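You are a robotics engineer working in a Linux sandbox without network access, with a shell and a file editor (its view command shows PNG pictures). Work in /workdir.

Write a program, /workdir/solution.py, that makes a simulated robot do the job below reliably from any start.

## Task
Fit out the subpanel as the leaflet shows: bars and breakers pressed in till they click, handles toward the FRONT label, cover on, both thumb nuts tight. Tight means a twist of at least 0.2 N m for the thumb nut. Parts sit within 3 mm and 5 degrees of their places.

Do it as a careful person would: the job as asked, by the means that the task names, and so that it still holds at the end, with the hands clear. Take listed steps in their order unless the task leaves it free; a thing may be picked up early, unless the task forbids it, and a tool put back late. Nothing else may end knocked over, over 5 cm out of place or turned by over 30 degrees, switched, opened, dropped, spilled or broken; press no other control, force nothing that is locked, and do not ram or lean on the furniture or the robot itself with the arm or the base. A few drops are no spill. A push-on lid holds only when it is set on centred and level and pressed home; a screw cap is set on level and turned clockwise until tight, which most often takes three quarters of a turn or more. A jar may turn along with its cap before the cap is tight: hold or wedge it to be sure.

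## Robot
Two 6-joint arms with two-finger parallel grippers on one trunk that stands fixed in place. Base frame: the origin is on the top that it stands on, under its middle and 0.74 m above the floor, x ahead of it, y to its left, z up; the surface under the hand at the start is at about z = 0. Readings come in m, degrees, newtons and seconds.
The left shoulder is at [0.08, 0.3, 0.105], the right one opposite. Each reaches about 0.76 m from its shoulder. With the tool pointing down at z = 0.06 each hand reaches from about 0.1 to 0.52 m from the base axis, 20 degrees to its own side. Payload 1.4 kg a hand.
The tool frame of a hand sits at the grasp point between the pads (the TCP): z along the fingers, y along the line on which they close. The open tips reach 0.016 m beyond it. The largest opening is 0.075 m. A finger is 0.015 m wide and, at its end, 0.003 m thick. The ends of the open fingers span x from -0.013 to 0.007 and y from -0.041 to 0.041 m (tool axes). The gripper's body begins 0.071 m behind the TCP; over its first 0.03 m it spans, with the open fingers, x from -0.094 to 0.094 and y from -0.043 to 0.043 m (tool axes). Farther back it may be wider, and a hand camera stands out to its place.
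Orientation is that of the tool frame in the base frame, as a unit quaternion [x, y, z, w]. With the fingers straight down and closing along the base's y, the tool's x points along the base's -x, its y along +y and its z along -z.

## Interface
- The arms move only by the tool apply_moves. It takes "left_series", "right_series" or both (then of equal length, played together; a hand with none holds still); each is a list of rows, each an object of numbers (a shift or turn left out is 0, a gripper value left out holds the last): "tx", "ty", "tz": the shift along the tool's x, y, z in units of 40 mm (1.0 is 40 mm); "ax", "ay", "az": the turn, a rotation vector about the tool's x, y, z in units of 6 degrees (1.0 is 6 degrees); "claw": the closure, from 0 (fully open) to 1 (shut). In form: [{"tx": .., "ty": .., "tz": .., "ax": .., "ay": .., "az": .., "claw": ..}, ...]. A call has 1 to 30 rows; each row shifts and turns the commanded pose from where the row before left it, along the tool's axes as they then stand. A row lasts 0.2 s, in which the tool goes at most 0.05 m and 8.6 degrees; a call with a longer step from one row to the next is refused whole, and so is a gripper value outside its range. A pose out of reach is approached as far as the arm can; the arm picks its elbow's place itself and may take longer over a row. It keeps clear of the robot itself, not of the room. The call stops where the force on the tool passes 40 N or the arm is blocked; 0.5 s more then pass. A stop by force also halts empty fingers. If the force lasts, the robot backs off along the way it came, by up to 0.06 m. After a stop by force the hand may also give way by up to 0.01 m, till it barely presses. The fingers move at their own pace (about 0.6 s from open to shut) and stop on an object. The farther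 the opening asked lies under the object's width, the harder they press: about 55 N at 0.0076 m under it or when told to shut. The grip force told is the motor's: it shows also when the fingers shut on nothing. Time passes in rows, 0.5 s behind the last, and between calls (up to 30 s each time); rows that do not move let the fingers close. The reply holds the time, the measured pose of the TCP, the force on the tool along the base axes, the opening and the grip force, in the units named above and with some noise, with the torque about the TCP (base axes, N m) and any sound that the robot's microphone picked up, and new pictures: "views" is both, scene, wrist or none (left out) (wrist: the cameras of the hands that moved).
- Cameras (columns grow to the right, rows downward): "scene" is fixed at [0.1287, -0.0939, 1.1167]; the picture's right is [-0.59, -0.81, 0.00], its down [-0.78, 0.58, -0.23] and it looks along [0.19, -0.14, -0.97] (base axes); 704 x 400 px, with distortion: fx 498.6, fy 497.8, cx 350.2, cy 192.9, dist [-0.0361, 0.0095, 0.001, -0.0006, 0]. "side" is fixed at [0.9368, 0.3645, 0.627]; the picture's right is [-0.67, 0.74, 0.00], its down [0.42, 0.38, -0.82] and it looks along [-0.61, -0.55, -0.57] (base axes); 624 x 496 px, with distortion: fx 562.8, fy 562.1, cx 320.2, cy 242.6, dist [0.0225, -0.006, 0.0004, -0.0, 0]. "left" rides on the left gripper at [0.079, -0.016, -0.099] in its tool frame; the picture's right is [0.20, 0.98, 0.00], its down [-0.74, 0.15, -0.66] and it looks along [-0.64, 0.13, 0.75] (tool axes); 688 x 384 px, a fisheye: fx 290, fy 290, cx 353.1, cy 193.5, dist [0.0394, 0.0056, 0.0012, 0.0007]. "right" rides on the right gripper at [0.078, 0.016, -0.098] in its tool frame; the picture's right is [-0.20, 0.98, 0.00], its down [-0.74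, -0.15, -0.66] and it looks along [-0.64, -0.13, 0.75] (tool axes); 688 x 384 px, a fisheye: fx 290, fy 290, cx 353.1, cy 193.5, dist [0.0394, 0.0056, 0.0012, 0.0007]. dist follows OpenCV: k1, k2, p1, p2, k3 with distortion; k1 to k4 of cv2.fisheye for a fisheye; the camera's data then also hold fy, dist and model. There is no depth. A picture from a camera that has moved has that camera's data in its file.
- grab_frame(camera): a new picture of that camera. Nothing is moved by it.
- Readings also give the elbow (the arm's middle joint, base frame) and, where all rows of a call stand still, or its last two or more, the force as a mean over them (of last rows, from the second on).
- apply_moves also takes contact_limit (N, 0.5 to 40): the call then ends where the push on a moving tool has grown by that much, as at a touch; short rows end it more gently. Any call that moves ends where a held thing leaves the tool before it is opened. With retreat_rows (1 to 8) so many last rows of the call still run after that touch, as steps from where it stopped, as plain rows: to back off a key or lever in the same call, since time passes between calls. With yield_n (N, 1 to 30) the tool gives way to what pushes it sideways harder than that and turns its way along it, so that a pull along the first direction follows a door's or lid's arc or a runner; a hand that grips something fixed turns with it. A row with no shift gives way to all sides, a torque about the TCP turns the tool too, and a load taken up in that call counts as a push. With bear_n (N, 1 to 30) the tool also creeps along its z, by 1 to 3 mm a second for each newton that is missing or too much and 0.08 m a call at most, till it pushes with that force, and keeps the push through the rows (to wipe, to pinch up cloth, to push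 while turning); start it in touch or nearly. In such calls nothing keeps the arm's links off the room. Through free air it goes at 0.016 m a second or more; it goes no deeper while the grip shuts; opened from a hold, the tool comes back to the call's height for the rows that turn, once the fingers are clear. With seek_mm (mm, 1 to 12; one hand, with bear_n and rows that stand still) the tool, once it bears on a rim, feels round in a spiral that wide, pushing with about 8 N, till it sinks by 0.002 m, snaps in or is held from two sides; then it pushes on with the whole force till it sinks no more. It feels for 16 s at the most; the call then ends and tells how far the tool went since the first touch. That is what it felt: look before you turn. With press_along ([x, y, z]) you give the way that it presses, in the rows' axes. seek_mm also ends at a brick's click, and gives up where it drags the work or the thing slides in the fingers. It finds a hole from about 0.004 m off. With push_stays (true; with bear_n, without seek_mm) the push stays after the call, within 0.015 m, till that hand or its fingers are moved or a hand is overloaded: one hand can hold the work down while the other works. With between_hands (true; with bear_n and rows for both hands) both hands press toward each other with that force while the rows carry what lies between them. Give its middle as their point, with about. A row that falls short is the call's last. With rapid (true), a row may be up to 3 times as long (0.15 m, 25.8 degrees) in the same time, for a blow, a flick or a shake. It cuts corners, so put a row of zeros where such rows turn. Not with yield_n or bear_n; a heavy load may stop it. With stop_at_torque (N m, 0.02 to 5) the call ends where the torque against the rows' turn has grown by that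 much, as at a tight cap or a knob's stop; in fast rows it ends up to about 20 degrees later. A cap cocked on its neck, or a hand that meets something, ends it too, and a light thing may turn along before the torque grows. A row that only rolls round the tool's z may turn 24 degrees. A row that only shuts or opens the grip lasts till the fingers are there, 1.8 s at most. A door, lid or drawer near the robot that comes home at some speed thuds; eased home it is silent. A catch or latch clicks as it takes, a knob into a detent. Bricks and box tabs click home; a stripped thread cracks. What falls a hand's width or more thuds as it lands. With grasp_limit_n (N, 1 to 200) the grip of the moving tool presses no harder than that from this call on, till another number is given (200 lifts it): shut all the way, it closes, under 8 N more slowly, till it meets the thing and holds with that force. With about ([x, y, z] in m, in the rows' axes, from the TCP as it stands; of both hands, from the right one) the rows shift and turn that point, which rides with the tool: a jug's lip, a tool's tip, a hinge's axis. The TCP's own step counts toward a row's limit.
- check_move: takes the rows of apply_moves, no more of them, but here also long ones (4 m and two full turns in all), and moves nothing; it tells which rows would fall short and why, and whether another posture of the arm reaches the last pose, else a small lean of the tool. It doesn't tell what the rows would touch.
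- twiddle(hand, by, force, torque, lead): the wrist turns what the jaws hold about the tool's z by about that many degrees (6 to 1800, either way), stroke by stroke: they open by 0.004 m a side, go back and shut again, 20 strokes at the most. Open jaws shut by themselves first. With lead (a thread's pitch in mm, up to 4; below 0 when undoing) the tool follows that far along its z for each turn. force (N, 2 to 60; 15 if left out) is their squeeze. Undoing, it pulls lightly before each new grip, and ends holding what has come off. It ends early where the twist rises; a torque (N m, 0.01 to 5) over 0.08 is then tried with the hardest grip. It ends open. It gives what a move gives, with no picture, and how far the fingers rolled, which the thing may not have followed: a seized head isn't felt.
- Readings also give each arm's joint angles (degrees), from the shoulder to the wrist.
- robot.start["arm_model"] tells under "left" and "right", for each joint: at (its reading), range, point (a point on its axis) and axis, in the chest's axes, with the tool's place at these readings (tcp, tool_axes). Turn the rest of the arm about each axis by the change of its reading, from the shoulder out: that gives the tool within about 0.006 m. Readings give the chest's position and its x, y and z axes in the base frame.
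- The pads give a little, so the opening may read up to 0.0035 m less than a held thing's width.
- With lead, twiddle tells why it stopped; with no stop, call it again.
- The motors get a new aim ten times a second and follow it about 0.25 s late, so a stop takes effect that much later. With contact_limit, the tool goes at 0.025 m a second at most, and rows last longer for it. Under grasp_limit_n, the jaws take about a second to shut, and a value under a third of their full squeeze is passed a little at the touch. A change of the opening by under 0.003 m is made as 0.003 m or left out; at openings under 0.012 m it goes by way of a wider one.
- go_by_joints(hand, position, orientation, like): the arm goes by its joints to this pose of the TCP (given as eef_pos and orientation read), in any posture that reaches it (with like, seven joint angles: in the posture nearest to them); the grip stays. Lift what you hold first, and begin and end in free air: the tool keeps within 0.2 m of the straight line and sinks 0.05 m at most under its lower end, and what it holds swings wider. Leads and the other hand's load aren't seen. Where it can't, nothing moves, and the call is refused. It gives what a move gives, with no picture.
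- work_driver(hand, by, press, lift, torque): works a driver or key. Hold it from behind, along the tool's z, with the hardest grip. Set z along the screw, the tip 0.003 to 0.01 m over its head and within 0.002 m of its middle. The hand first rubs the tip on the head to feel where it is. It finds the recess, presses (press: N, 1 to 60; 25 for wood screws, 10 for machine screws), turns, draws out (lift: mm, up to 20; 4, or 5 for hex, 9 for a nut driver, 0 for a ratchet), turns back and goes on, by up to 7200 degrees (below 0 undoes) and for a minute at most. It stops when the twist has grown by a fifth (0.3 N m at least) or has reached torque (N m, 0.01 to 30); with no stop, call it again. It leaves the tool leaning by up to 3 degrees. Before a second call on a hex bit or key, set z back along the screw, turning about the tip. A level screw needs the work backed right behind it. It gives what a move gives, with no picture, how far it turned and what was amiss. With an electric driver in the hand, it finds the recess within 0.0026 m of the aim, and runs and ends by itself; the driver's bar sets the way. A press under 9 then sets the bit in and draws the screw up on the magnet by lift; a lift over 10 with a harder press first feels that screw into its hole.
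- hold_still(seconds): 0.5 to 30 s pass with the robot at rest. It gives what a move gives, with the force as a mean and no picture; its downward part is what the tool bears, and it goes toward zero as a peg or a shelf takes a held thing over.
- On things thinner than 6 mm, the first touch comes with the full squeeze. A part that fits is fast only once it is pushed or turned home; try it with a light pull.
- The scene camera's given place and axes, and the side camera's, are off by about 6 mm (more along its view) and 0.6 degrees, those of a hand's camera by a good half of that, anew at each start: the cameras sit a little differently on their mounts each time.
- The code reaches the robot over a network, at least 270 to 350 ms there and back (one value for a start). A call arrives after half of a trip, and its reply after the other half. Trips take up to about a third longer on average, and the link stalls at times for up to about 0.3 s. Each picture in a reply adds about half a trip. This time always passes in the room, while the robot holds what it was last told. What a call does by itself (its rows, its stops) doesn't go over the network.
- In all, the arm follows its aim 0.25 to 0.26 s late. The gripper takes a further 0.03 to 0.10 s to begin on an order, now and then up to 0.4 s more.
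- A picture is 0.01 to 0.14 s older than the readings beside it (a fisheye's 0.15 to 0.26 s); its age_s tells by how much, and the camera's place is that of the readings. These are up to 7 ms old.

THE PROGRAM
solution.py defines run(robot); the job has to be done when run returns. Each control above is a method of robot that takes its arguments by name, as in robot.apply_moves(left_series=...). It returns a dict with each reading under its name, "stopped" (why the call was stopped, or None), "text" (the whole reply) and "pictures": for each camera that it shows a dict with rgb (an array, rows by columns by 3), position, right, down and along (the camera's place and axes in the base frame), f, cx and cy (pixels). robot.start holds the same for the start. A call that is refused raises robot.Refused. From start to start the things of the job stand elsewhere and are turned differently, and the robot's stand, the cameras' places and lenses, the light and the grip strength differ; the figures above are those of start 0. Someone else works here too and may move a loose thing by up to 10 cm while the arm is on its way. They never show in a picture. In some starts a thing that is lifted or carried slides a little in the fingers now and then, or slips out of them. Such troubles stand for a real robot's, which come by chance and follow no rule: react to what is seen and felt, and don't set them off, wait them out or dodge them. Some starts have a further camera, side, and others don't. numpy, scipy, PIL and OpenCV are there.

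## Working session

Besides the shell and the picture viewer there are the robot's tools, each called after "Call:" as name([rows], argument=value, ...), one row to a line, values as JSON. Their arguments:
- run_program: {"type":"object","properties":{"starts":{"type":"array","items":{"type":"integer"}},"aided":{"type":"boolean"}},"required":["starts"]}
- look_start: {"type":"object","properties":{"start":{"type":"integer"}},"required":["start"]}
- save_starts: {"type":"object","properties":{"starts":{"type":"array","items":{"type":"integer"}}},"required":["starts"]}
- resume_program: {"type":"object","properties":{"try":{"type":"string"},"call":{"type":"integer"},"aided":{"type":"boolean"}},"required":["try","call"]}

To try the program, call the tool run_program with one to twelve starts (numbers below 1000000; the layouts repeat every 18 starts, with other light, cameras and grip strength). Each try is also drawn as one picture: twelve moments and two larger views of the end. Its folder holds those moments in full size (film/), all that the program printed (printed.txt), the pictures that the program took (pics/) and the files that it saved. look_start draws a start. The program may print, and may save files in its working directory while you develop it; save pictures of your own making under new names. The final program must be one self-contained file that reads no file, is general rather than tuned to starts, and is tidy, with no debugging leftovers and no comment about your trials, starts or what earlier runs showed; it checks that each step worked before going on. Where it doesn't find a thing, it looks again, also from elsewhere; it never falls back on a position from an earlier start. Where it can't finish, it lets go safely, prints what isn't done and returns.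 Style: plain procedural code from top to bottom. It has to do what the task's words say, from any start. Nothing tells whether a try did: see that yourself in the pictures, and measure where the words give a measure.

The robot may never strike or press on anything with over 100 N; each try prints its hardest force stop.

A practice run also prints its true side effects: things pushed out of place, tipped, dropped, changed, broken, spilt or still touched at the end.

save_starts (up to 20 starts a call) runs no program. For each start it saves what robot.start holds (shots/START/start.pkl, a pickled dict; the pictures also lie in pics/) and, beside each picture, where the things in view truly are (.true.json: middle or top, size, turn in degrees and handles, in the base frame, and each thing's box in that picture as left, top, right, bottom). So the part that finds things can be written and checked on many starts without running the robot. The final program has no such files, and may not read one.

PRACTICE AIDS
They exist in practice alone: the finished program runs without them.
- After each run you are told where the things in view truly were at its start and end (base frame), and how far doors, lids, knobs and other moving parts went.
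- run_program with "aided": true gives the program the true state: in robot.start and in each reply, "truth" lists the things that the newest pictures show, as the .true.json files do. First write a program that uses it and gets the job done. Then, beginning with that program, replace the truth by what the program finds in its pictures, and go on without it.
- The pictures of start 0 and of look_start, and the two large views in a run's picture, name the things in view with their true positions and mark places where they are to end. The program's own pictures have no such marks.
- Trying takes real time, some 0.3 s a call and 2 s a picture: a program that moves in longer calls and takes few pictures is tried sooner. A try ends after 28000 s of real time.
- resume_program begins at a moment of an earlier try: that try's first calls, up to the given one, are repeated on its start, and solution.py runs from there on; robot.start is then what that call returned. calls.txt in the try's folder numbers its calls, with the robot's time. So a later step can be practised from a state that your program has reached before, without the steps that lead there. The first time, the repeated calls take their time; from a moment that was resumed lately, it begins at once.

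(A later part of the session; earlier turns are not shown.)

View /workdir/v/m1.png

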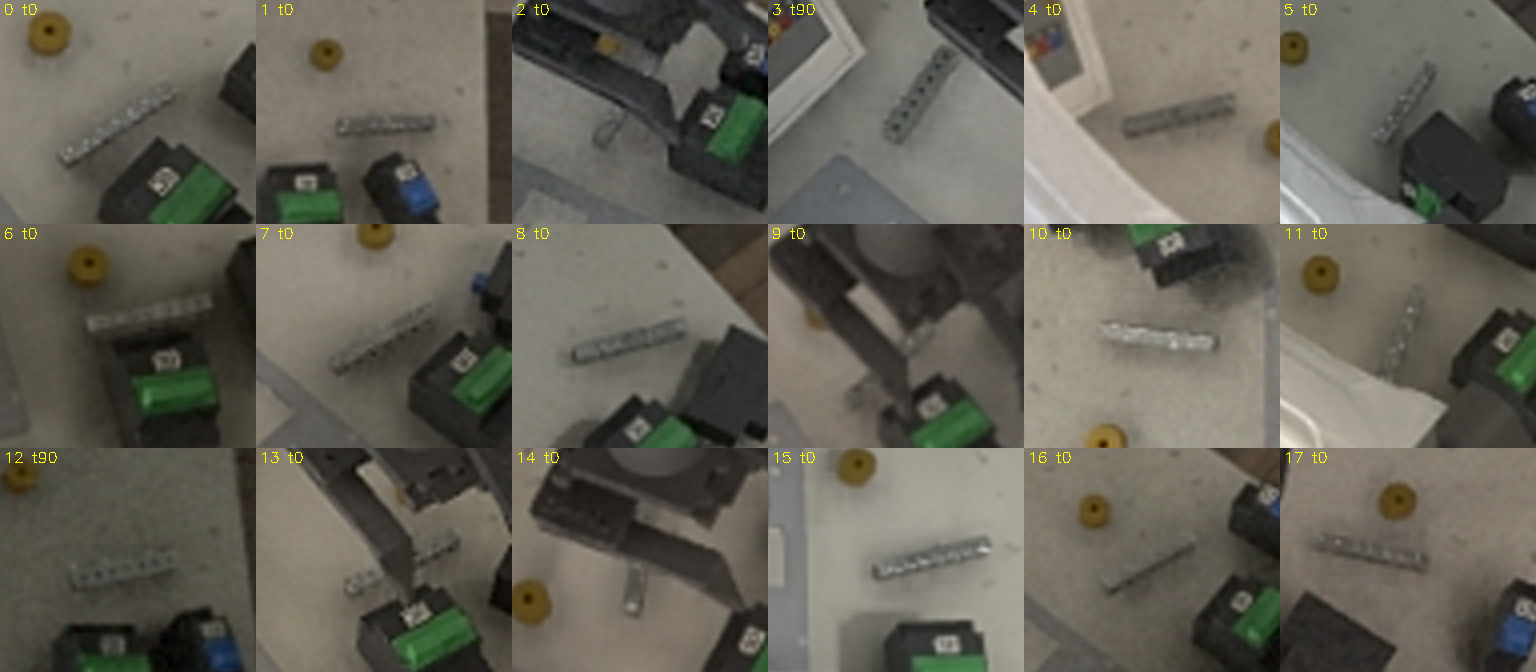

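```bash
cd /workdir; ls; wc -l src/*.py dev/*.py
```

```text
build.py
crop.py
dev
exp
mont.py
pics
runs
shots
solution.py
src
start0
tr.py
v
  152 src/10_geometry.py
  125 src/20_shapes.py
  175 src/30_belief.py
  247 src/40_vision.py
  128 src/50_room.py
  116 src/55_motion.py
   58 src/60_grasps.py
   22 dev/aided.py
   30 dev/hooks.py
   29 dev/lg.py
   23 dev/lib.py
   14 dev/replay.py
   54 dev/test1.py
    9 dev/test2.py
   41 dev/test3.py
    9 dev/test4.py
   12 dev/test5.py
   50 dev/test6.py
   62 dev/test7.py
   18 dev/track.py
 1374 total
```

```bash
cd /workdir; cat src/00* src/10_geometry.py src/20_shapes.py
```

```text
"""Fit out the subpanel: two bars, eleven breakers, the cover and two thumb nuts.

Every part has a small solid model. Fitting its edges to the pictures feeds one Kalman filter that
holds the places of the parts together with the errors of the arms and the cameras. Each part is
then fetched, looked at again in the fingers over its seat, pushed home and checked.
Lengths are in metres and angles in degrees; only the shapes are written in millimetres.
"""
import itertools

import cv2
import numpy as np
from scipy.spatial import ConvexHull
from scipy.spatial.transform import Rotation

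# ---------------------------------------------------------------- poses

X, Y, Z = 0, 1, 2
inv = np.linalg.inv
norm = np.linalg.norm


def shift(x=0.0, y=0.0, z=0.0):
    """Pose, or stack of poses, of a pure translation."""
    place = np.stack(np.broadcast_arrays(x, y, z), -1)
    pose = np.tile(np.eye(4), place.shape[:-1] + (1, 1))
    pose[..., :3, 3] = place
    return pose


def spin(axis, degrees):
    """Pose, or stack of poses, of a pure turn about a coordinate axis."""
    angle = np.radians(degrees)
    pose = np.tile(np.eye(4), np.shape(angle) + (1, 1))
    i, j = (axis + 1) % 3, (axis + 2) % 3
    pose[..., i, i] = pose[..., j, j] = np.cos(angle)
    pose[..., j, i] = np.sin(angle)
    pose[..., i, j] = -np.sin(angle)
    return pose


def from_twist(twist):
    """Pose from a shift followed by a rotation vector in radians."""
    pose = np.eye(4)
    pose[:3, :3] = cv2.Rodrigues(np.array(twist[3:], float))[0]
    pose[:3, 3] = twist[:3]
    return pose


def to_twist(pose):
    return np.r_[pose[:3, 3], Rotation.from_matrix(pose[:3, :3]).as_rotvec()]


def adjoint(pose):
    """Matrix that carries a twist from the pose's own frame to the frame it is given in."""
    matrix = np.zeros((6, 6))
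    matrix[:3, :3] = matrix[3:, 3:] = pose[:3, :3]
    matrix[:3, 3:] = np.cross(pose[:3, 3], pose[:3, :3].T).T
    return matrix


def transform(pose, points):
    return np.asarray(points) @ np.swapaxes(pose[..., :3, :3], -1, -2) + (
        pose[..., None, :3, 3] if pose.ndim > 2 else pose[:3, 3])


def apart(a, b):
    """Distance and angle between two poses."""
    twist = to_twist(inv(a) @ b)
    return norm(twist[:3]), np.degrees(norm(twist[3:]))


def spread(*sigmas):
    """Covariance of a twist from three lengths in millimetres and three angles in degrees."""
    return np.diag(np.r_[np.array(sigmas[:3]) / 1000, np.radians(sigmas[3:])] ** 2)


# ---------------------------------------------------------------- kinematics

SIDE = {"left": 1.0, "right": -1.0}
DOWN = spin(Y, 180)
JOINT_AXES = (Z, Y, Y, Y, X, Z)
JOINT_LOW = np.array([-140.0, -88.0, 2.0, -88.0, -88.0, -118.0])
JOINT_HIGH = np.array([140.0, 118.0, 175.0, 88.0, 88.0, 118.0])
STIFFNESS = np.radians([80.0, 80.0, 80.0, 10.0, 10.0, 10.0])  # N m per degree
STICTION = np.array([0.1, 0.45, 0.4, 0.2, 0.15, 0.17])
UPPER_ARM, FOREARM, WRIST_LINK = 0.264, (0.245, 0.0, 0.06), 0.074
WRIST_TO_TCP = (0.044, 0.0, 0.1663)


def shoulder(hand):
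    return np.array([0.06, 0.3 * SIDE[hand], 0.105])


def links(hand, joints):
    """Poses of the six links and of the tool for one or many sets of joint angles."""
    q = np.moveaxis(np.asarray(joints, float), -1, 0)
    steps = [shift(*shoulder(hand)) @ spin(Z, q[0]), shift(0.02) @ spin(Y, q[1]),
             shift(z=UPPER_ARM) @ spin(Y, q[2] - 90), shift(*FOREARM) @ spin(Y, q[3] - 90),
             shift(z=-WRIST_LINK) @ spin(X, q[4]), DOWN @ spin(Z, q[5]), shift(*WRIST_TO_TCP)]
    return list(itertools.accumulate(steps, np.matmul))


def forward(hand, joints):
    return links(hand, joints)[-1]


def inverse(hand, pose):
    """Joint angles for one or many tool poses; not a number where the arm is too short."""
    wrist = pose[..., :3, 3] - pose[..., :3, :3] @ WRIST_TO_TCP - shoulder(hand)
    yaw = np.degrees(np.arctan2(wrist[..., 1], wrist[..., 0]))
    local = spin(Z, -yaw) @ pose
    lean = np.degrees(np.arcsin(np.clip(local[..., 1, 2], -1, 1)))
    pitch = np.arctan2(-local[..., 0, 2], -local[..., 2, 2])
    rest = DOWN @ spin(X, -lean) @ spin(Y, -np.degrees(pitch)) @ local
    roll = np.degrees(np.arctan2(rest[..., 1, 0], rest[..., 0, 0]))
    out = np.hypot(wrist[..., 0], wrist[..., 1]) - 0.02 + WRIST_LINK * np.sin(pitch)
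    up = wrist[..., 2] + WRIST_LINK * np.cos(pitch)
    a, b = UPPER_ARM, norm(FOREARM)
    cosine = (out ** 2 + up ** 2 - a * a - b * b) / (2 * a * b)
    bend = np.arccos(np.where(np.abs(cosine) <= 1, cosine, np.nan))
    lift = np.degrees(np.arctan2(out, up) - np.arctan2(b * np.sin(bend), a + b * np.cos(bend)))
    elbow = np.degrees(bend + np.arctan2(FOREARM[2], FOREARM[0]))
    return np.stack([yaw, lift, elbow, np.degrees(pitch) + 180 - lift - elbow, lean, roll], -1)


def room_in_joints(joints):
    """Degrees left to the nearest joint limit or to the stretched elbow; negative out of reach."""
    room = np.minimum(joints - JOINT_LOW, JOINT_HIGH - joints).min(-1)
    return np.nan_to_num(np.minimum(room, (joints[..., 2] - 22) / 2), nan=-90.0)


def joint_twists(chain):
    """The base-frame twist of each joint for one radian, as columns."""
    return np.array([adjoint(link)[:, 3 + axis] for link, axis in zip(chain, JOINT_AXES)]).T


def jacobian(hand, joints):
    """Shift of the TCP and turn of the tool along the base axes for one radian of each joint."""
    chain = links(hand, joints)
    return adjoint(shift(*-chain[-1][:3, 3])) @ joint_twists(chain)


def gravity_torques(chain):
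    """Rough torque of the arm's own weight about each joint."""
    at = [link[:3, 3] for link in chain]
    masses = [(1.2, (at[1] + at[2]) / 2, 2), (1.0, (at[2] + at[3]) / 2, 3), (0.7, at[4], 4),
              (0.8, transform(chain[-1], (-0.03, 0.0, -0.1)), 6)]
    twists = joint_twists(chain)
    return sum((np.arange(6) < borne_by) * (-9.8 * mass * np.array([0, 0, 1, y, -x, 0]) @ twists)
               for mass, (x, y, _), borne_by in masses)


# ---------------------------------------------------------------- shapes
# A part's frame: x to the right along the panel, y to the rear, z up from its underside.

TABLE, STEEL, SILVER, BLACK = (150, 146, 135), (122, 125, 132), (138, 140, 146), (42, 42, 44)
WHITE, BRASS, COPPER, FINGER = (188, 183, 173), (125, 92, 25), (110, 45, 20), (62, 62, 63)
PAINT = {"red": (170, 35, 28), "blue": (30, 75, 150), "yellow": (185, 150, 20), "green": (45, 125, 55)}
SLOT_PITCH = 25.4
BREAKER_ROW = ("green", "red", "red", "blue", "yellow", "blue", "blue", "red", "yellow", "red", "blue")


def solid(corners, colour):
    """A convex solid from its corners."""
    points = np.array(corners, float) / 1000
    hull = ConvexHull(points)
    planes, face = np.unique(np.round(hull.equations, 5) + 0.0, axis=0, return_inverse=True)
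    edges = {tuple(sorted(np.delete(triangle, k))) for i, triangle in enumerate(hull.simplices)
             for k in range(3) if face[i] != face[hull.neighbors[i, k]]}
    middle = (points.max(0) + points.min(0)) / 2
    return {"points": points, "planes": planes, "edges": points[np.array(sorted(edges))], "middle": middle,
            "radius": norm(points - middle, axis=1).max(), "colour": np.array(colour, float)}


def box(xs, ys, zs, colour):
    return solid(list(itertools.product(xs, ys, zs)), colour)


def circle(radius, corners):
    angles = np.arange(corners) * 2 * np.pi / corners
    return radius * np.c_[np.cos(angles), np.sin(angles)]


def post(x, y, radius, zs, colour, corners=12):
    return solid([(x + a, y + b, z) for a, b in circle(radius, corners) for z in zs], colour)


def assemble(solids):
    """A shape made of convex solids, with the arrays that drawing it needs."""
    points = np.concatenate([s["points"] for s in solids])
    middle = (points.max(0) + points.min(0)) / 2
    return {"solids": solids, "points": points, "middle": middle, "radius": norm(points - middle, axis=1).max(),
            "edges": np.concatenate([s["edges"] for s in solids]),
            "owner": np.concatenate([[k] * len(s["edges"]) for k, s in enumerate(solids)]),
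            "middles": np.array([s["middle"] for s in solids]), "radii": np.array([s["radius"] for s in solids])}


def enclosure_shape():
    solids = [box((-167, 167), (-84, 84), (0, 4.4), (100, 100, 102)),
              box((-157, 157), (-37.5, 37.5), (4.4, 10), (60, 60, 62)),
              box((-152, 152), (-53.7, -45), (4.4, 4.6), (150, 145, 138))]
    for k in range(12):
        x = (k - 5.5) * SLOT_PITCH
        solids.append(box((x - 1.1, x + 1.1), (-9, 9), (10, 20.3), COPPER))
    rail = ((37.5, 4.4), (37.5, 17.1), (39.5, 21.8), (44, 21.8), (44, 4.4))
    for s, colour in ((-1, (50, 150, 70)), (1, WHITE)):
        solids += [box((-168, 168), (s * 82.1, s * 84.9), (0, 52), STEEL),
                   box((s * 165.2, s * 168), (-84.9, 84.9), (0, 52), STEEL),
                   solid([(x, s * y, z) for x in (-157.8, 157.8) for y, z in rail], BLACK),
                   post(s * 150, s * 64, 7.4, (4.4, 52), STEEL),
                   post(s * 150, s * 64, 3.1, (52, 66), SILVER)]
        for end in (-1, 1):
            x, y = s * 30 + end * 36.3, s * 62
            length = (x - 8.4, x + 8.4)
            solids += [box(length, (y - 8.7, y + 8.7), (4.4, 30.2), colour),
                       box((x + end * 4, x + end * 8.4), (y - 8.7, y + 8.7), (30.2, 35), colour),
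                       box(length, (y - 8.7, y - 5.3), (30.2, 35), colour),
                       box(length, (y + 5.3, y + 8.7), (30.2, 35), colour)]
    return assemble(solids)


def breaker_shape(colour):
    slots = (-SLOT_PITCH / 2, SLOT_PITCH / 2) if colour == "green" else (0.0,)
    extra = slots[-1]
    half = 11.8 + extra
    walls = [[(-half, 13), (-half, 2), (2 - half, 0)]]
    for x in slots:
        walls += [[(x + s * 1.5, 13), (x + s * 1.5, 2.5), (x + s * 3, 0)] for s in (-1, 1)]
    walls.append([(half, 13), (half, 2), (half - 2, 0)])
    feet = [solid([(x, y, z) for x, z in a + b for y in (-37, 37)], BLACK) for a, b in zip(walls[::2], walls[1::2])]
    return assemble(feet + [box((-half, half), (-37, 37), (13, 40), BLACK),
                            box((-half, half), (-21.9, 21.9), (40, 56.1), BLACK),
                            box((-10.5 - extra, 10.5 + extra), (-19.2, 5.5), (56.1, 56.4), PAINT[colour]),
                            box((-7 - extra, 7 + extra), (-14.6, -6.2), (56.1, 65.8), PAINT[colour]),
                            box((-7.5, 7.5), (7.8, 18.7), (56.1, 56.4), WHITE)])


def bar_shape(metal, screws):
    solids = [box((-40, 40), (-4.9, 4.9), (0, 14.5), metal)]
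    for x in np.arange(-3, 4) * 11.1:
        solids += [post(x, 0, 3.2, (14.5, 16.5), screws, 8),
                   solid([(x + a, y, 6.3 + b) for a, b in circle(2.05, 8) for y in (-5, 5)], (25, 25, 25))]
    return assemble(solids)


def cover_shape():
    solids = []
    for s in (-1, 1):
        solids += [box((-170, 170), (s * 23.3, s * 87), (0, 3), STEEL),
                   box((s * 154, s * 170), (-23.3, 23.3), (0, 3), STEEL),
                   box((-29.5, 29.5), (s * 53.5, s * 63.5), (3, 18.6), BLACK)]
    return assemble(solids)


def nut_shape():
    return assemble([post(0, 0, 12.3, (4.5, 16), BRASS, 18), post(0, 0, 7, (0, 4.5), BRASS),
                     post(0, 0, 2.7, (16, 16.1), (20, 15, 5))])


# Sections of a finger in the tool frame: z, the span in x, and the span in y from its pad outward.
FINGER_SECTIONS = ((15.6, (-5.4, 6.5), (0.0, 2.7)), (-9.0, (-26.2, 6.2), (0.5, 7.1)),
                   (-43.5, (-58.7, 6.8), (3.2, 20.6)), (-60.0, (-94.0, 7.5), (3.2, 24.0)))


def gripper_shape(width):
    solids = [box((-94, 12), (-66, 66), (-95, -57), FINGER)]
    for s in (-1, 1):
        sections = [[(x, s * (500 * width + y), z) for x in xs for y in ys] for z, xs, ys in FINGER_SECTIONS]
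        solids += [solid(a + b, FINGER) for a, b in zip(sections, sections[1:])]
    return assemble(solids)


SHAPES = {"enclosure": enclosure_shape(), "cover": cover_shape(), "nut": nut_shape(),
          "brass": bar_shape(BRASS, PAINT["green"]), "silver": bar_shape(SILVER, SILVER),
          **{colour: breaker_shape(colour) for colour in PAINT}}

cat: 'src/00*': No such file or directory
```

```bash
cd /workdir; cat src/30_belief.py src/40_vision.py
```

```text
# ---------------------------------------------------------------- what is believed
# A frame has a pose in its parent (None: the base) and six entries in the filter for that pose's
# error. An arm's tool frame also has the joints' errors: for each joint an offset, and gains on
# its gravity torque, on the sign of that torque and on the side of its backlash.

JOINT_ERROR_MEAN = np.array([[0, 0, 0, 0, 0, 0], [0, .07, 0, .33, .3, 0], [0, 0, 0, .07, .22, .1],
                             [-.1, -.02, -.02, -.03, -.05, -.01]])
JOINT_ERROR_SIGMA = np.array([[1, .8, .8, 2.5, 2.5, 3], [0, .04, .06, .12, .4, .1], [0, .05, .05, .1, .15, .25],
                              [.04, .02, .02, .03, .03, .03]])
TOOL_WANDER = spread(1.0, 1.0, 0.8, 0.2, 0.2, 0.25)

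belief = {"covariance": np.zeros((0, 0)), "frames": []}
arms = {}
cameras = {}
things = []


def grow_filter(covariance):
    """Make room in the filter for new errors and return their indices."""
    old, new = len(belief["covariance"]), len(covariance)
    belief["covariance"] = np.pad(belief["covariance"], (0, new))
    belief["covariance"][old:, old:] = covariance
    return np.arange(old, old + new)


def new_frame(parent, pose, covariance, **more):
    frame = {"parent": parent, "pose": pose, "at": grow_filter(covariance), **more}
    belief["frames"].append(frame)
    return frame


def reset_frame(frame, parent, pose, covariance):
    """Put a frame somewhere else and forget what was known about it."""
    frame.update(parent=parent, pose=pose)
    belief["covariance"][frame["at"]] = belief["covariance"][:, frame["at"]] = 0
    loosen(frame, covariance)


def loosen(frame, covariance):
    belief["covariance"][np.ix_(frame["at"], frame["at"])] += covariance


def on_table(pose, millimetres, degrees):
    """Covariance, in its own frame, of a thing that may slide and turn on the table."""
    to_own = adjoint(inv(pose) @ shift(*pose[:3, 3]))
    return to_own @ spread(millimetres, millimetres, 0.15, 0.1, 0.1, degrees) @ to_own.T


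def joint_features(arm, joints):
    torque = gravity_torques(links(arm["hand"], joints))
    return np.array([np.ones(6), torque, np.tanh(torque / 0.15), arm["lash"]])


def locate(frame):
    """Pose of a frame in the base, and its base-frame twist for each error in the filter."""
    if frame is None:
        return np.eye(4), np.zeros((6, len(belief["covariance"])))
    pose, slope = locate(frame["parent"])
    if "joints" in frame:
        features = frame["features"]
        chain = links(frame["hand"], frame["joints"] + (frame["errors"] * features).sum(0))
        twists = np.radians(adjoint(pose) @ joint_twists(chain))
        slope[:, frame["errors_at"]] = (twists[:, None] * features).reshape(6, -1)
        pose = pose @ chain[-1]
    pose = pose @ frame["pose"]
    slope[:, frame["at"]] = adjoint(pose)
    return pose, slope


def where(frame):
    return locate(frame)[0]


def correct(errors):
    for frame in belief["frames"]:
        frame["pose"] = frame["pose"] @ from_twist(errors[frame["at"]])
        if "joints" in frame:
            frame["errors"] = frame["errors"] + errors[frame["errors_at"]].reshape(4, 6)


def relative(frame, camera):
    """Pose of a frame in a camera, and its twist in its own axes for each error in the filter."""
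    (pose, slope), (eye, eye_slope) = locate(frame), locate(camera)
    return inv(eye) @ pose, adjoint(inv(pose)) @ (slope - eye_slope)


def learn(frame, camera, fit):
    """Take a fitted pose of a frame in a camera into the filter."""
    slope = relative(frame, camera)[1]
    gain = belief["covariance"] @ slope.T @ inv(fit["prior"])
    covariance = belief["covariance"] - gain @ (fit["prior"] - fit["posterior"]) @ gain.T
    belief["covariance"] = (covariance + covariance.T) / 2
    for _ in range(2):
        correct(gain @ to_twist(inv(relative(frame, camera)[0]) @ fit["pose"]))


def read_tool(reply, hand):
    pose = shift(*reply[hand + "_eef_pos"])
    pose[:3, :3] = Rotation.from_quat(reply[hand + "_orientation"]).as_matrix()
    return pose


def read_joints(reply, hand):
    """Joint angles from the readings, with their rounding evened out against the tool's pose."""
    told, side = reply[hand + "_joint angles"], SIDE[hand]
    joints = np.array([-side * told[0], told[1], told[3], told[4], side * (told[5] - 90), -side * told[6]])
    tool, read = forward(hand, joints), read_tool(reply, hand)
    miss = np.r_[read[:3, 3] - tool[:3, 3], to_twist(read @ inv(tool))[3:], np.zeros(6)]
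    weight = np.repeat([1 / 6e-5, 1 / 9e-4, 1 / 7e-4, 1 / 7e-4], 3)
    slope = np.r_[jacobian(hand, joints), np.eye(6)]
    return joints + np.degrees(np.linalg.lstsq(slope * weight[:, None], miss * weight, rcond=None)[0])


def picture_pose(picture):
    pose = shift(*picture["position"])
    u, _, v = np.linalg.svd(np.array([picture["right"], picture["down"], picture["along"]]).T)
    pose[:3, :3] = u @ v
    return pose


def set_up(start):
    """Begin the filter with both arms and all cameras as they are read at the start."""
    belief.update(covariance=np.zeros((0, 0)), frames=[])
    things.clear()
    cameras.clear()
    for hand in SIDE:
        foot = shift(*shoulder(hand)[:2])
        about_foot = adjoint(foot)
        base = new_frame(None, foot @ spin(Y, -0.8) @ inv(foot),
                         about_foot @ spread(8, 4, 2, 0.3, 0.7, 0.2) @ about_foot.T)
        arm = arms[hand] = new_frame(base, np.eye(4), TOOL_WANDER, hand=hand, joints=read_joints(start, hand),
                                     errors=JOINT_ERROR_MEAN.copy(), lash=np.zeros(6), sag=np.zeros(6),
                                     aim=read_tool(start, hand), holds=None, width=None)
        arm["errors_at"] = grow_filter(np.diag(JOINT_ERROR_SIGMA.ravel() ** 2))
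    for name, picture in start["pictures"].items():
        if name in arms:
            mount = inv(read_tool(start, name)) @ picture_pose(picture)
            cameras[name] = new_frame(arms[name], mount, spread(2.5, 2.5, 5, 0.35, 0.35, 0.35))
        else:
            cameras[name] = new_frame(None, picture_pose(picture), spread(5, 5, 10, 0.5, 0.5, 0.5))
    take_readings(start)


def take_readings(reply):
    """Follow the arms to their new readings; what was known of a tool's wander fades as it moves."""
    for hand, arm in arms.items():
        joints = read_joints(reply, hand)
        distance, angle = apart(forward(hand, arm["joints"]), forward(hand, joints))
        kept = np.exp(-distance / 0.15 - angle / 45)
        belief["covariance"][arm["at"]] *= kept
        belief["covariance"][:, arm["at"]] *= kept
        loosen(arm, (1 - kept ** 2) * TOOL_WANDER)
        arm["pose"] = from_twist(kept * to_twist(arm["pose"]))
        arm["lash"] = np.clip(arm["lash"] + (joints - arm["joints"]) / 0.1, -1, 1)
        arm.update(joints=joints, features=joint_features(arm, joints), reply=reply)
        width = reply[hand + "_width"]
        if arm["width"] is None or abs(width - arm["width"]) > 2e-4:
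            arm.update(width=width, shape=gripper_shape(width))


def joints_for(arm, pose):
    """The joint readings at which the tool truly has this pose (or these poses, near each other)."""
    joints = inverse(arm["hand"], inv(arm["parent"]["pose"]) @ pose @ inv(arm["pose"]))
    flat = joints.reshape(-1, 6)
    reached = flat[np.isfinite(flat).all(1)]
    features = joint_features(arm, reached[len(reached) // 2]) if len(reached) else arm["features"]
    return joints - (arm["errors"] * features).sum(0)


def tool_at(arm, joints):
    """The true poses of the tool at these joint readings."""
    offset = (arm["errors"] * arm["features"]).sum(0)
    return arm["parent"]["pose"] @ forward(arm["hand"], joints + offset) @ arm["pose"]


# ---------------------------------------------------------------- seeing

MODEL_ERROR = spread(0.1, 0.1, 0.1, 0.05, 0.05, 0.05)
FISHEYE_RADIUS = 335
GOOD_FIT = 0.42


def project(picture, points):
    """Pixels of points given in the camera's frame."""
    x, y, z = np.moveaxis(np.asarray(points), -1, 0)
    k = picture["dist"]
    if picture["model"] == "fisheye":
        radius = np.hypot(x, y) + 1e-12
        angle = np.arctan2(radius, z)
        t = angle * angle
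        scale = angle * (1 + t * (k[0] + t * (k[1] + t * (k[2] + t * k[3])))) / radius
        u, v = x * scale, y * scale
    else:
        a, b = np.clip(x / np.maximum(z, 1e-3), -2, 2), np.clip(y / np.maximum(z, 1e-3), -2, 2)
        r = a * a + b * b
        scale = 1 + r * (k[0] + r * (k[1] + r * k[4]))
        u = a * scale + 2 * k[2] * a * b + k[3] * (r + 2 * a * a)
        v = b * scale + k[2] * (r + 2 * b * b) + 2 * k[3] * a * b
    return np.stack([picture["f"] * u + picture["cx"], picture["fy"] * v + picture["cy"]], -1)


def sight_lines(picture, pixels):
    """Unit rays, in the camera's frame, through pixels."""
    centre, focal = np.array([picture["cx"], picture["cy"]]), np.array([picture["f"], picture["fy"]])
    flat = (pixels - centre) / focal
    for _ in range(4):
        if picture["model"] == "fisheye":
            angle = norm(flat, axis=-1, keepdims=True)
            rays = np.concatenate([flat * np.sinc(angle / np.pi), np.cos(angle)], -1)
        else:
            rays = np.concatenate([flat, np.ones_like(flat[..., :1])], -1)
        flat = flat + 0.93 * (pixels - project(picture, rays)) / focal
    return rays / norm(rays, axis=-1, keepdims=True)


def in_picture(picture, pixels, margin=4):
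    height, width = picture["rgb"].shape[:2]
    u, v = np.moveaxis(pixels, -1, 0)
    inside = (u > margin) & (u < width - 1 - margin) & (v > margin) & (v < height - 1 - margin)
    if picture["model"] == "fisheye":
        inside &= np.hypot(u - picture["cx"], v - picture["cy"]) < FISHEYE_RADIUS - margin
    return inside


def scenery(camera, without=()):
    """The grippers and the known things, each with its pose in the camera; and the table's pose there."""
    from_base = inv(where(camera))
    frames = [f for f in [*arms.values(), *things] if not f.get("lost") and not any(f is w for w in without)]
    return {"table": from_base, "bodies": [(frame, from_base @ where(frame)) for frame in frames]}


def cast(scene, rays):
    """For each ray: the distance to what it meets, which body and solid that is, its colour and its normal."""
    up = scene["table"][:3, Z]
    depth = (up @ scene["table"][:3, 3]) / np.minimum(rays @ up, -1e-3) + 2e-4
    body, part = np.full(len(rays), -1), np.full(len(rays), -1)
    colour, normal = np.tile(np.array(TABLE, float), (len(rays), 1)), np.tile(up, (len(rays), 1))
    for number, (frame, pose) in enumerate(scene["bodies"]):
        shape, eye = frame["shape"], inv(pose)[:3, 3]
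        local = rays @ pose[:3, :3]
        near = np.flatnonzero(passes_near(local, (shape["middle"] - eye)[None], shape["radius"])[:, 0])
        hits = passes_near(local[near], shape["middles"] - eye, shape["radii"])
        for k in np.flatnonzero(hits.any(0)):
            planes, i = shape["solids"][k]["planes"], near[hits[:, k]]
            rate = local[i] @ planes[:, :3].T + 1e-12
            reach = -(planes[:, :3] @ eye + planes[:, 3]) / rate
            entries = np.where(rate < 0, reach, -np.inf)
            entry = entries.max(1)
            met = (entry < np.where(rate > 0, reach, np.inf).min(1)) & (entry > 0) & (entry < depth[i])
            i = i[met]
            depth[i], body[i], part[i], colour[i] = entry[met], number, k, shape["solids"][k]["colour"]
            normal[i] = planes[entries[met].argmax(1), :3] @ pose[:3, :3].T
    return depth, body, part, colour, normal


def passes_near(rays, centres, radii):
    """Which rays meet which spheres."""
    outside = (centres ** 2).sum(1) - radii ** 2
    return rays @ centres.T > np.where(outside > 0, np.sqrt(np.abs(outside)), -9.0)


def outline(picture, scene, frame, pose, gap=3.0):
    """Points on the frame's edges that should show in the picture, with the change of colour across each.

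    Where that change is slight or one side is a mirror, its sign can't be foretold.
    """
    shape = frame["shape"]
    scene = {"table": scene["table"], "bodies": [(frame, pose)] + [b for b in scene["bodies"] if b[0] is not frame]}
    ends = project(picture, transform(pose, shape["edges"]))
    lengths = norm(ends[:, 1] - ends[:, 0], axis=1)
    counts = np.clip(np.round(lengths / gap), lengths > 0.7, 150).astype(int)
    edge = np.repeat(np.arange(len(counts)), counts)
    along = (np.arange(len(edge)) - np.repeat(np.cumsum(counts) - counts, counts) + 0.5) / counts[edge]
    run = shape["edges"][edge, 1] - shape["edges"][edge, 0]
    points = shape["edges"][edge, 0] + run * along[:, None]
    seen = transform(pose, points)
    pixels = project(picture, seen)
    inside = in_picture(picture, pixels) & (seen[:, Z] > 0.01)
    points, run, seen, pixels, edge = (a[inside] for a in (points, run, seen, pixels, edge))
    across = (project(picture, transform(pose, points + run * 1e-3)) - pixels)[:, ::-1] * (1, -1)
    across /= norm(across, axis=1, keepdims=True) + 1e-12
    step = 1.2 if picture["model"] == "fisheye" else 0.6
    rays = sight_lines(picture, np.concatenate([pixels - step * across, pixels + step * across, pixels]))
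    depth, body, part, colour, normal = (a.reshape(3, len(points), *a.shape[1:]) for a in cast(scene, rays))
    distance = norm(seen, axis=1)
    own = (body[:2] == 0) & (part[:2] == shape["owner"][edge])
    grippers = [k for k, (other, _) in enumerate(scene["bodies"]) if k and "joints" in other]
    shown = (depth[2] > distance - 0.0012) & own.any(0) & (own | (depth[:2] > distance - 0.012)).all(0)
    shown &= ~np.isin(body, grippers).any(0)
    repainted = (np.abs(colour[0] - colour[1]).max(1) > 10) | (body[0] != body[1])
    shown &= repainted | ((normal[0] * normal[1]).sum(1) < 0.7)
    if "joints" in frame:
        shown &= (body[:2] != 0).any(0) & (points[:, Z] > -0.03)
    lit = colour * (0.72 + 0.28 * normal @ scene["table"][:3, Z])[..., None]
    contrast = lit[1] - lit[0]
    strength = norm(contrast, axis=1)
    mirror = (colour[:2] == SILVER).all(-1).any(0)
    trust = np.where(mirror & (body[0] != body[1]), 0.7, np.clip(strength / 80, 0.3, 1))
    return {"points": points[shown], "pixels": pixels[shown], "across": across[shown], "trust": trust[shown],
            "hue": (contrast / (strength[:, None] + 1e-6))[shown], "signed": (strength > 60 + 70 * mirror)[shown]}


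def pixel_slopes(picture, pose, points):
    """How each point's pixel moves with each entry of a twist in the thing's own frame."""
    here = project(picture, transform(pose, points))
    return np.stack([(project(picture, transform(pose @ from_twist(step * 1e-5), points)) - here) / 1e-5
                     for step in np.eye(6)], -1)


def colour_slopes(picture, blur):
    """The picture's colour gradients, relative to its local brightness, at one blur."""
    if ("slopes", blur) not in picture:
        soft = cv2.GaussianBlur(picture["rgb"].astype(np.float32), (0, 0), blur)
        both = np.concatenate([cv2.Sobel(soft, -1, 1, 0), cv2.Sobel(soft, -1, 0, 1)], 2)
        picture["slopes", blur] = (both * (blur * 0.31) / (soft.mean(2, keepdims=True) + 25)).reshape(-1, 6)
    return picture["slopes", blur]


def edge_score(picture, edges, pixels, blur):
    """How well the picture's gradients agree with the edges, for many sets of pixels to lay them on."""
    height, width = picture["rgb"].shape[:2]
    hue, across = np.where(edges["signed"][:, None], edges["hue"], 0.58), edges["across"]
    wanted = np.concatenate([hue * across[:, :1], hue * across[:, 1:]], 1).astype(np.float32)
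    u, v = np.moveaxis(np.clip(np.rint(pixels), 0, (width - 1, height - 1)).astype(np.int32), -1, 0)
    found = np.einsum("knc,nc->kn", colour_slopes(picture, blur)[v * width + u], wanted)
    return np.where(edges["signed"], np.clip(found, -0.1, 0.45), np.minimum(np.abs(found), 0.25)).mean(1)


def search(picture, edges, slopes, tries):
    """Annealed random search for the unit-normal parameters that lay the edges best on the picture's."""
    random = np.random.default_rng(0)
    chosen = random.permutation(np.flatnonzero(edges["trust"] >= min(0.55, np.quantile(edges["trust"], 0.7))))[:200]
    edges = {key: values[chosen] for key, values in edges.items()}
    across, slopes = edges["across"], slopes[chosen]
    moves = np.einsum("nc,ncp->np", across, slopes)
    guesses = np.r_[np.zeros((1, 6)), random.normal(size=(tries, 6))]
    finest = np.clip(np.sqrt((moves ** 2).sum(1).mean()) / 2, 1.3, 3.0)
    for stage, blur in enumerate(np.minimum([3, 3, 2, 2, 1.3, 1.3], np.ceil(finest) if finest > 1.3 else 1.3)):
        pixels = edges["pixels"] + (guesses @ slopes.reshape(-1, 6).T).reshape(len(guesses), -1, 2)
        score = edge_score(picture, edges, pixels, blur) - 0.002 * (guesses ** 2).sum(1)
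        best = guesses[np.argsort(-score)[:30 - 5 * stage]]
        scatter = np.linalg.cholesky(inv(3 * np.eye(6) + moves.T @ moves / len(moves) * 3.7 / blur ** 2))
        copies = np.repeat(best, 400 // len(best), 0)
        guesses = np.r_[best, copies + random.normal(size=copies.shape) @ scatter.T]
    return best[0]


def match_edges(picture, edges, reach):
    """For each edge point: how far across it the picture's edge lies, and how clear that edge is (0 to 1)."""
    if "soft" not in picture:
        picture["soft"] = cv2.GaussianBlur(picture["rgb"].astype(np.float32), (0, 0), 0.6)
    steps = np.arange(-reach - 0.5, reach + 0.51, 0.5)
    across = edges["across"][:, None]
    line = edges["pixels"][:, None] + across * steps[:, None]
    profile = sum(cv2.remap(picture["soft"], (line + aside * across[..., ::-1] * (1, -1)).astype(np.float32), None,
                            cv2.INTER_LINEAR, borderMode=cv2.BORDER_REPLICATE) for aside in (-1, 0, 1)) / 3
    change = profile[:, 2:] - profile[:, :-2]
    response = np.where(edges["signed"][:, None], np.einsum("nsc,nc->ns", change, edges["hue"]), norm(change, axis=2))
    response /= profile[:, 1:-1].mean(2) + 25
    before, middle, after = response[:, :-2], response[:, 1:-1], response[:, 2:]
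    peaks = (middle >= after) & (middle > before)
    best = np.where(peaks, middle * np.exp(-(steps[2:-2] / reach) ** 2), -1).argmax(1)[:, None]
    a, b, c, peak = (np.take_along_axis(v, best, 1)[:, 0] for v in (before, middle, after, peaks))
    offset = steps[2:-2][best[:, 0]] + 0.5 * np.clip(0.5 * (a - c) / np.minimum(a - 2 * b + c, -1e-6), -0.5, 0.5)
    return offset, np.clip((b - 0.03) / 0.12, 0, 1) * peak


def fit_pose(picture, scene, frame, guess, prior):
    """The pose in the camera at which the frame's edges agree best with the picture and with the prior.

    Its "support" is the share of the edges that the picture confirms. None if too little of it is in view.
    """
    gap = np.clip(frame["shape"]["radius"] * picture["f"] / norm(transform(guess, frame["shape"]["middle"])) / 35, 1.5, 5)
    pose, edges = guess, outline(picture, scene, frame, guess, gap)
    if len(edges["points"]) < 20:
        return None
    scatter = np.linalg.cholesky(prior) * 1.3
    slopes = pixel_slopes(picture, pose, edges["points"]) @ scatter
    doubt = np.sqrt((slopes ** 2).sum((1, 2)).mean())
    if doubt > 1.5:
        pose = pose @ from_twist(scatter @ search(picture, edges, slopes, int(np.clip(15 * doubt ** 2, 300, 3000))))
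    firmness = inv(prior)
    for reach in (3.0, 2.0, 1.5):
        if doubt > 1.5 and reach > 1.5:
            edges = outline(picture, scene, frame, pose, gap)
            if len(edges["points"]) < 20:
                return None
        edges["pixels"] = project(picture, transform(pose, edges["points"]))
        offset, clarity = match_edges(picture, edges, reach)
        trust = edges["trust"]
        moves = np.einsum("nc,ncp->np", edges["across"], pixel_slopes(picture, pose, edges["points"]))
        strayed, step = to_twist(inv(guess) @ pose), np.zeros(6)
        for _ in range(4):
            miss = offset - moves @ step
            weight = trust * clarity / (1 + (3 * miss / reach) ** 2)
            information = moves.T * weight * min(1, 40 / max(weight.sum(), 1)) / 0.4 ** 2
            step = np.linalg.solve(information @ moves + firmness, information @ offset - firmness @ strayed)
        pose = pose @ from_twist(step)
    agreed = np.minimum(2 * clarity, 1) * (np.abs(offset - moves @ step) < 0.8)
    strayed = to_twist(inv(guess) @ pose)
    return {"pose": pose, "prior": prior, "posterior": inv(information @ moves + firmness),
            "support": agreed @ trust ** 2 / (trust ** 2).sum(), "count": (trust ** 2).sum() * gap,
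            "surprise": np.sqrt(strayed @ firmness @ strayed), "edges": edges, "agreed": agreed}


def measure(picture, camera, frame, slack=0.0):
    """Fit a frame where the filter expects it, give or take some slack."""
    guess, slope = relative(frame, camera)
    prior = slope @ belief["covariance"] @ slope.T + MODEL_ERROR + slack
    return fit_pose(picture, scenery(camera), frame, guess, prior)


def sight(picture, camera, frame):
    """Measure a frame and, if the fit is good, learn from it. Returns the fit, or None if it isn't in view."""
    fit = measure(picture, camera, frame)
    if fit:
        fit["good"] = fit["support"] > GOOD_FIT and fit["surprise"] < 6
        if fit["good"]:
            learn(frame, camera, fit)
    return fit
```

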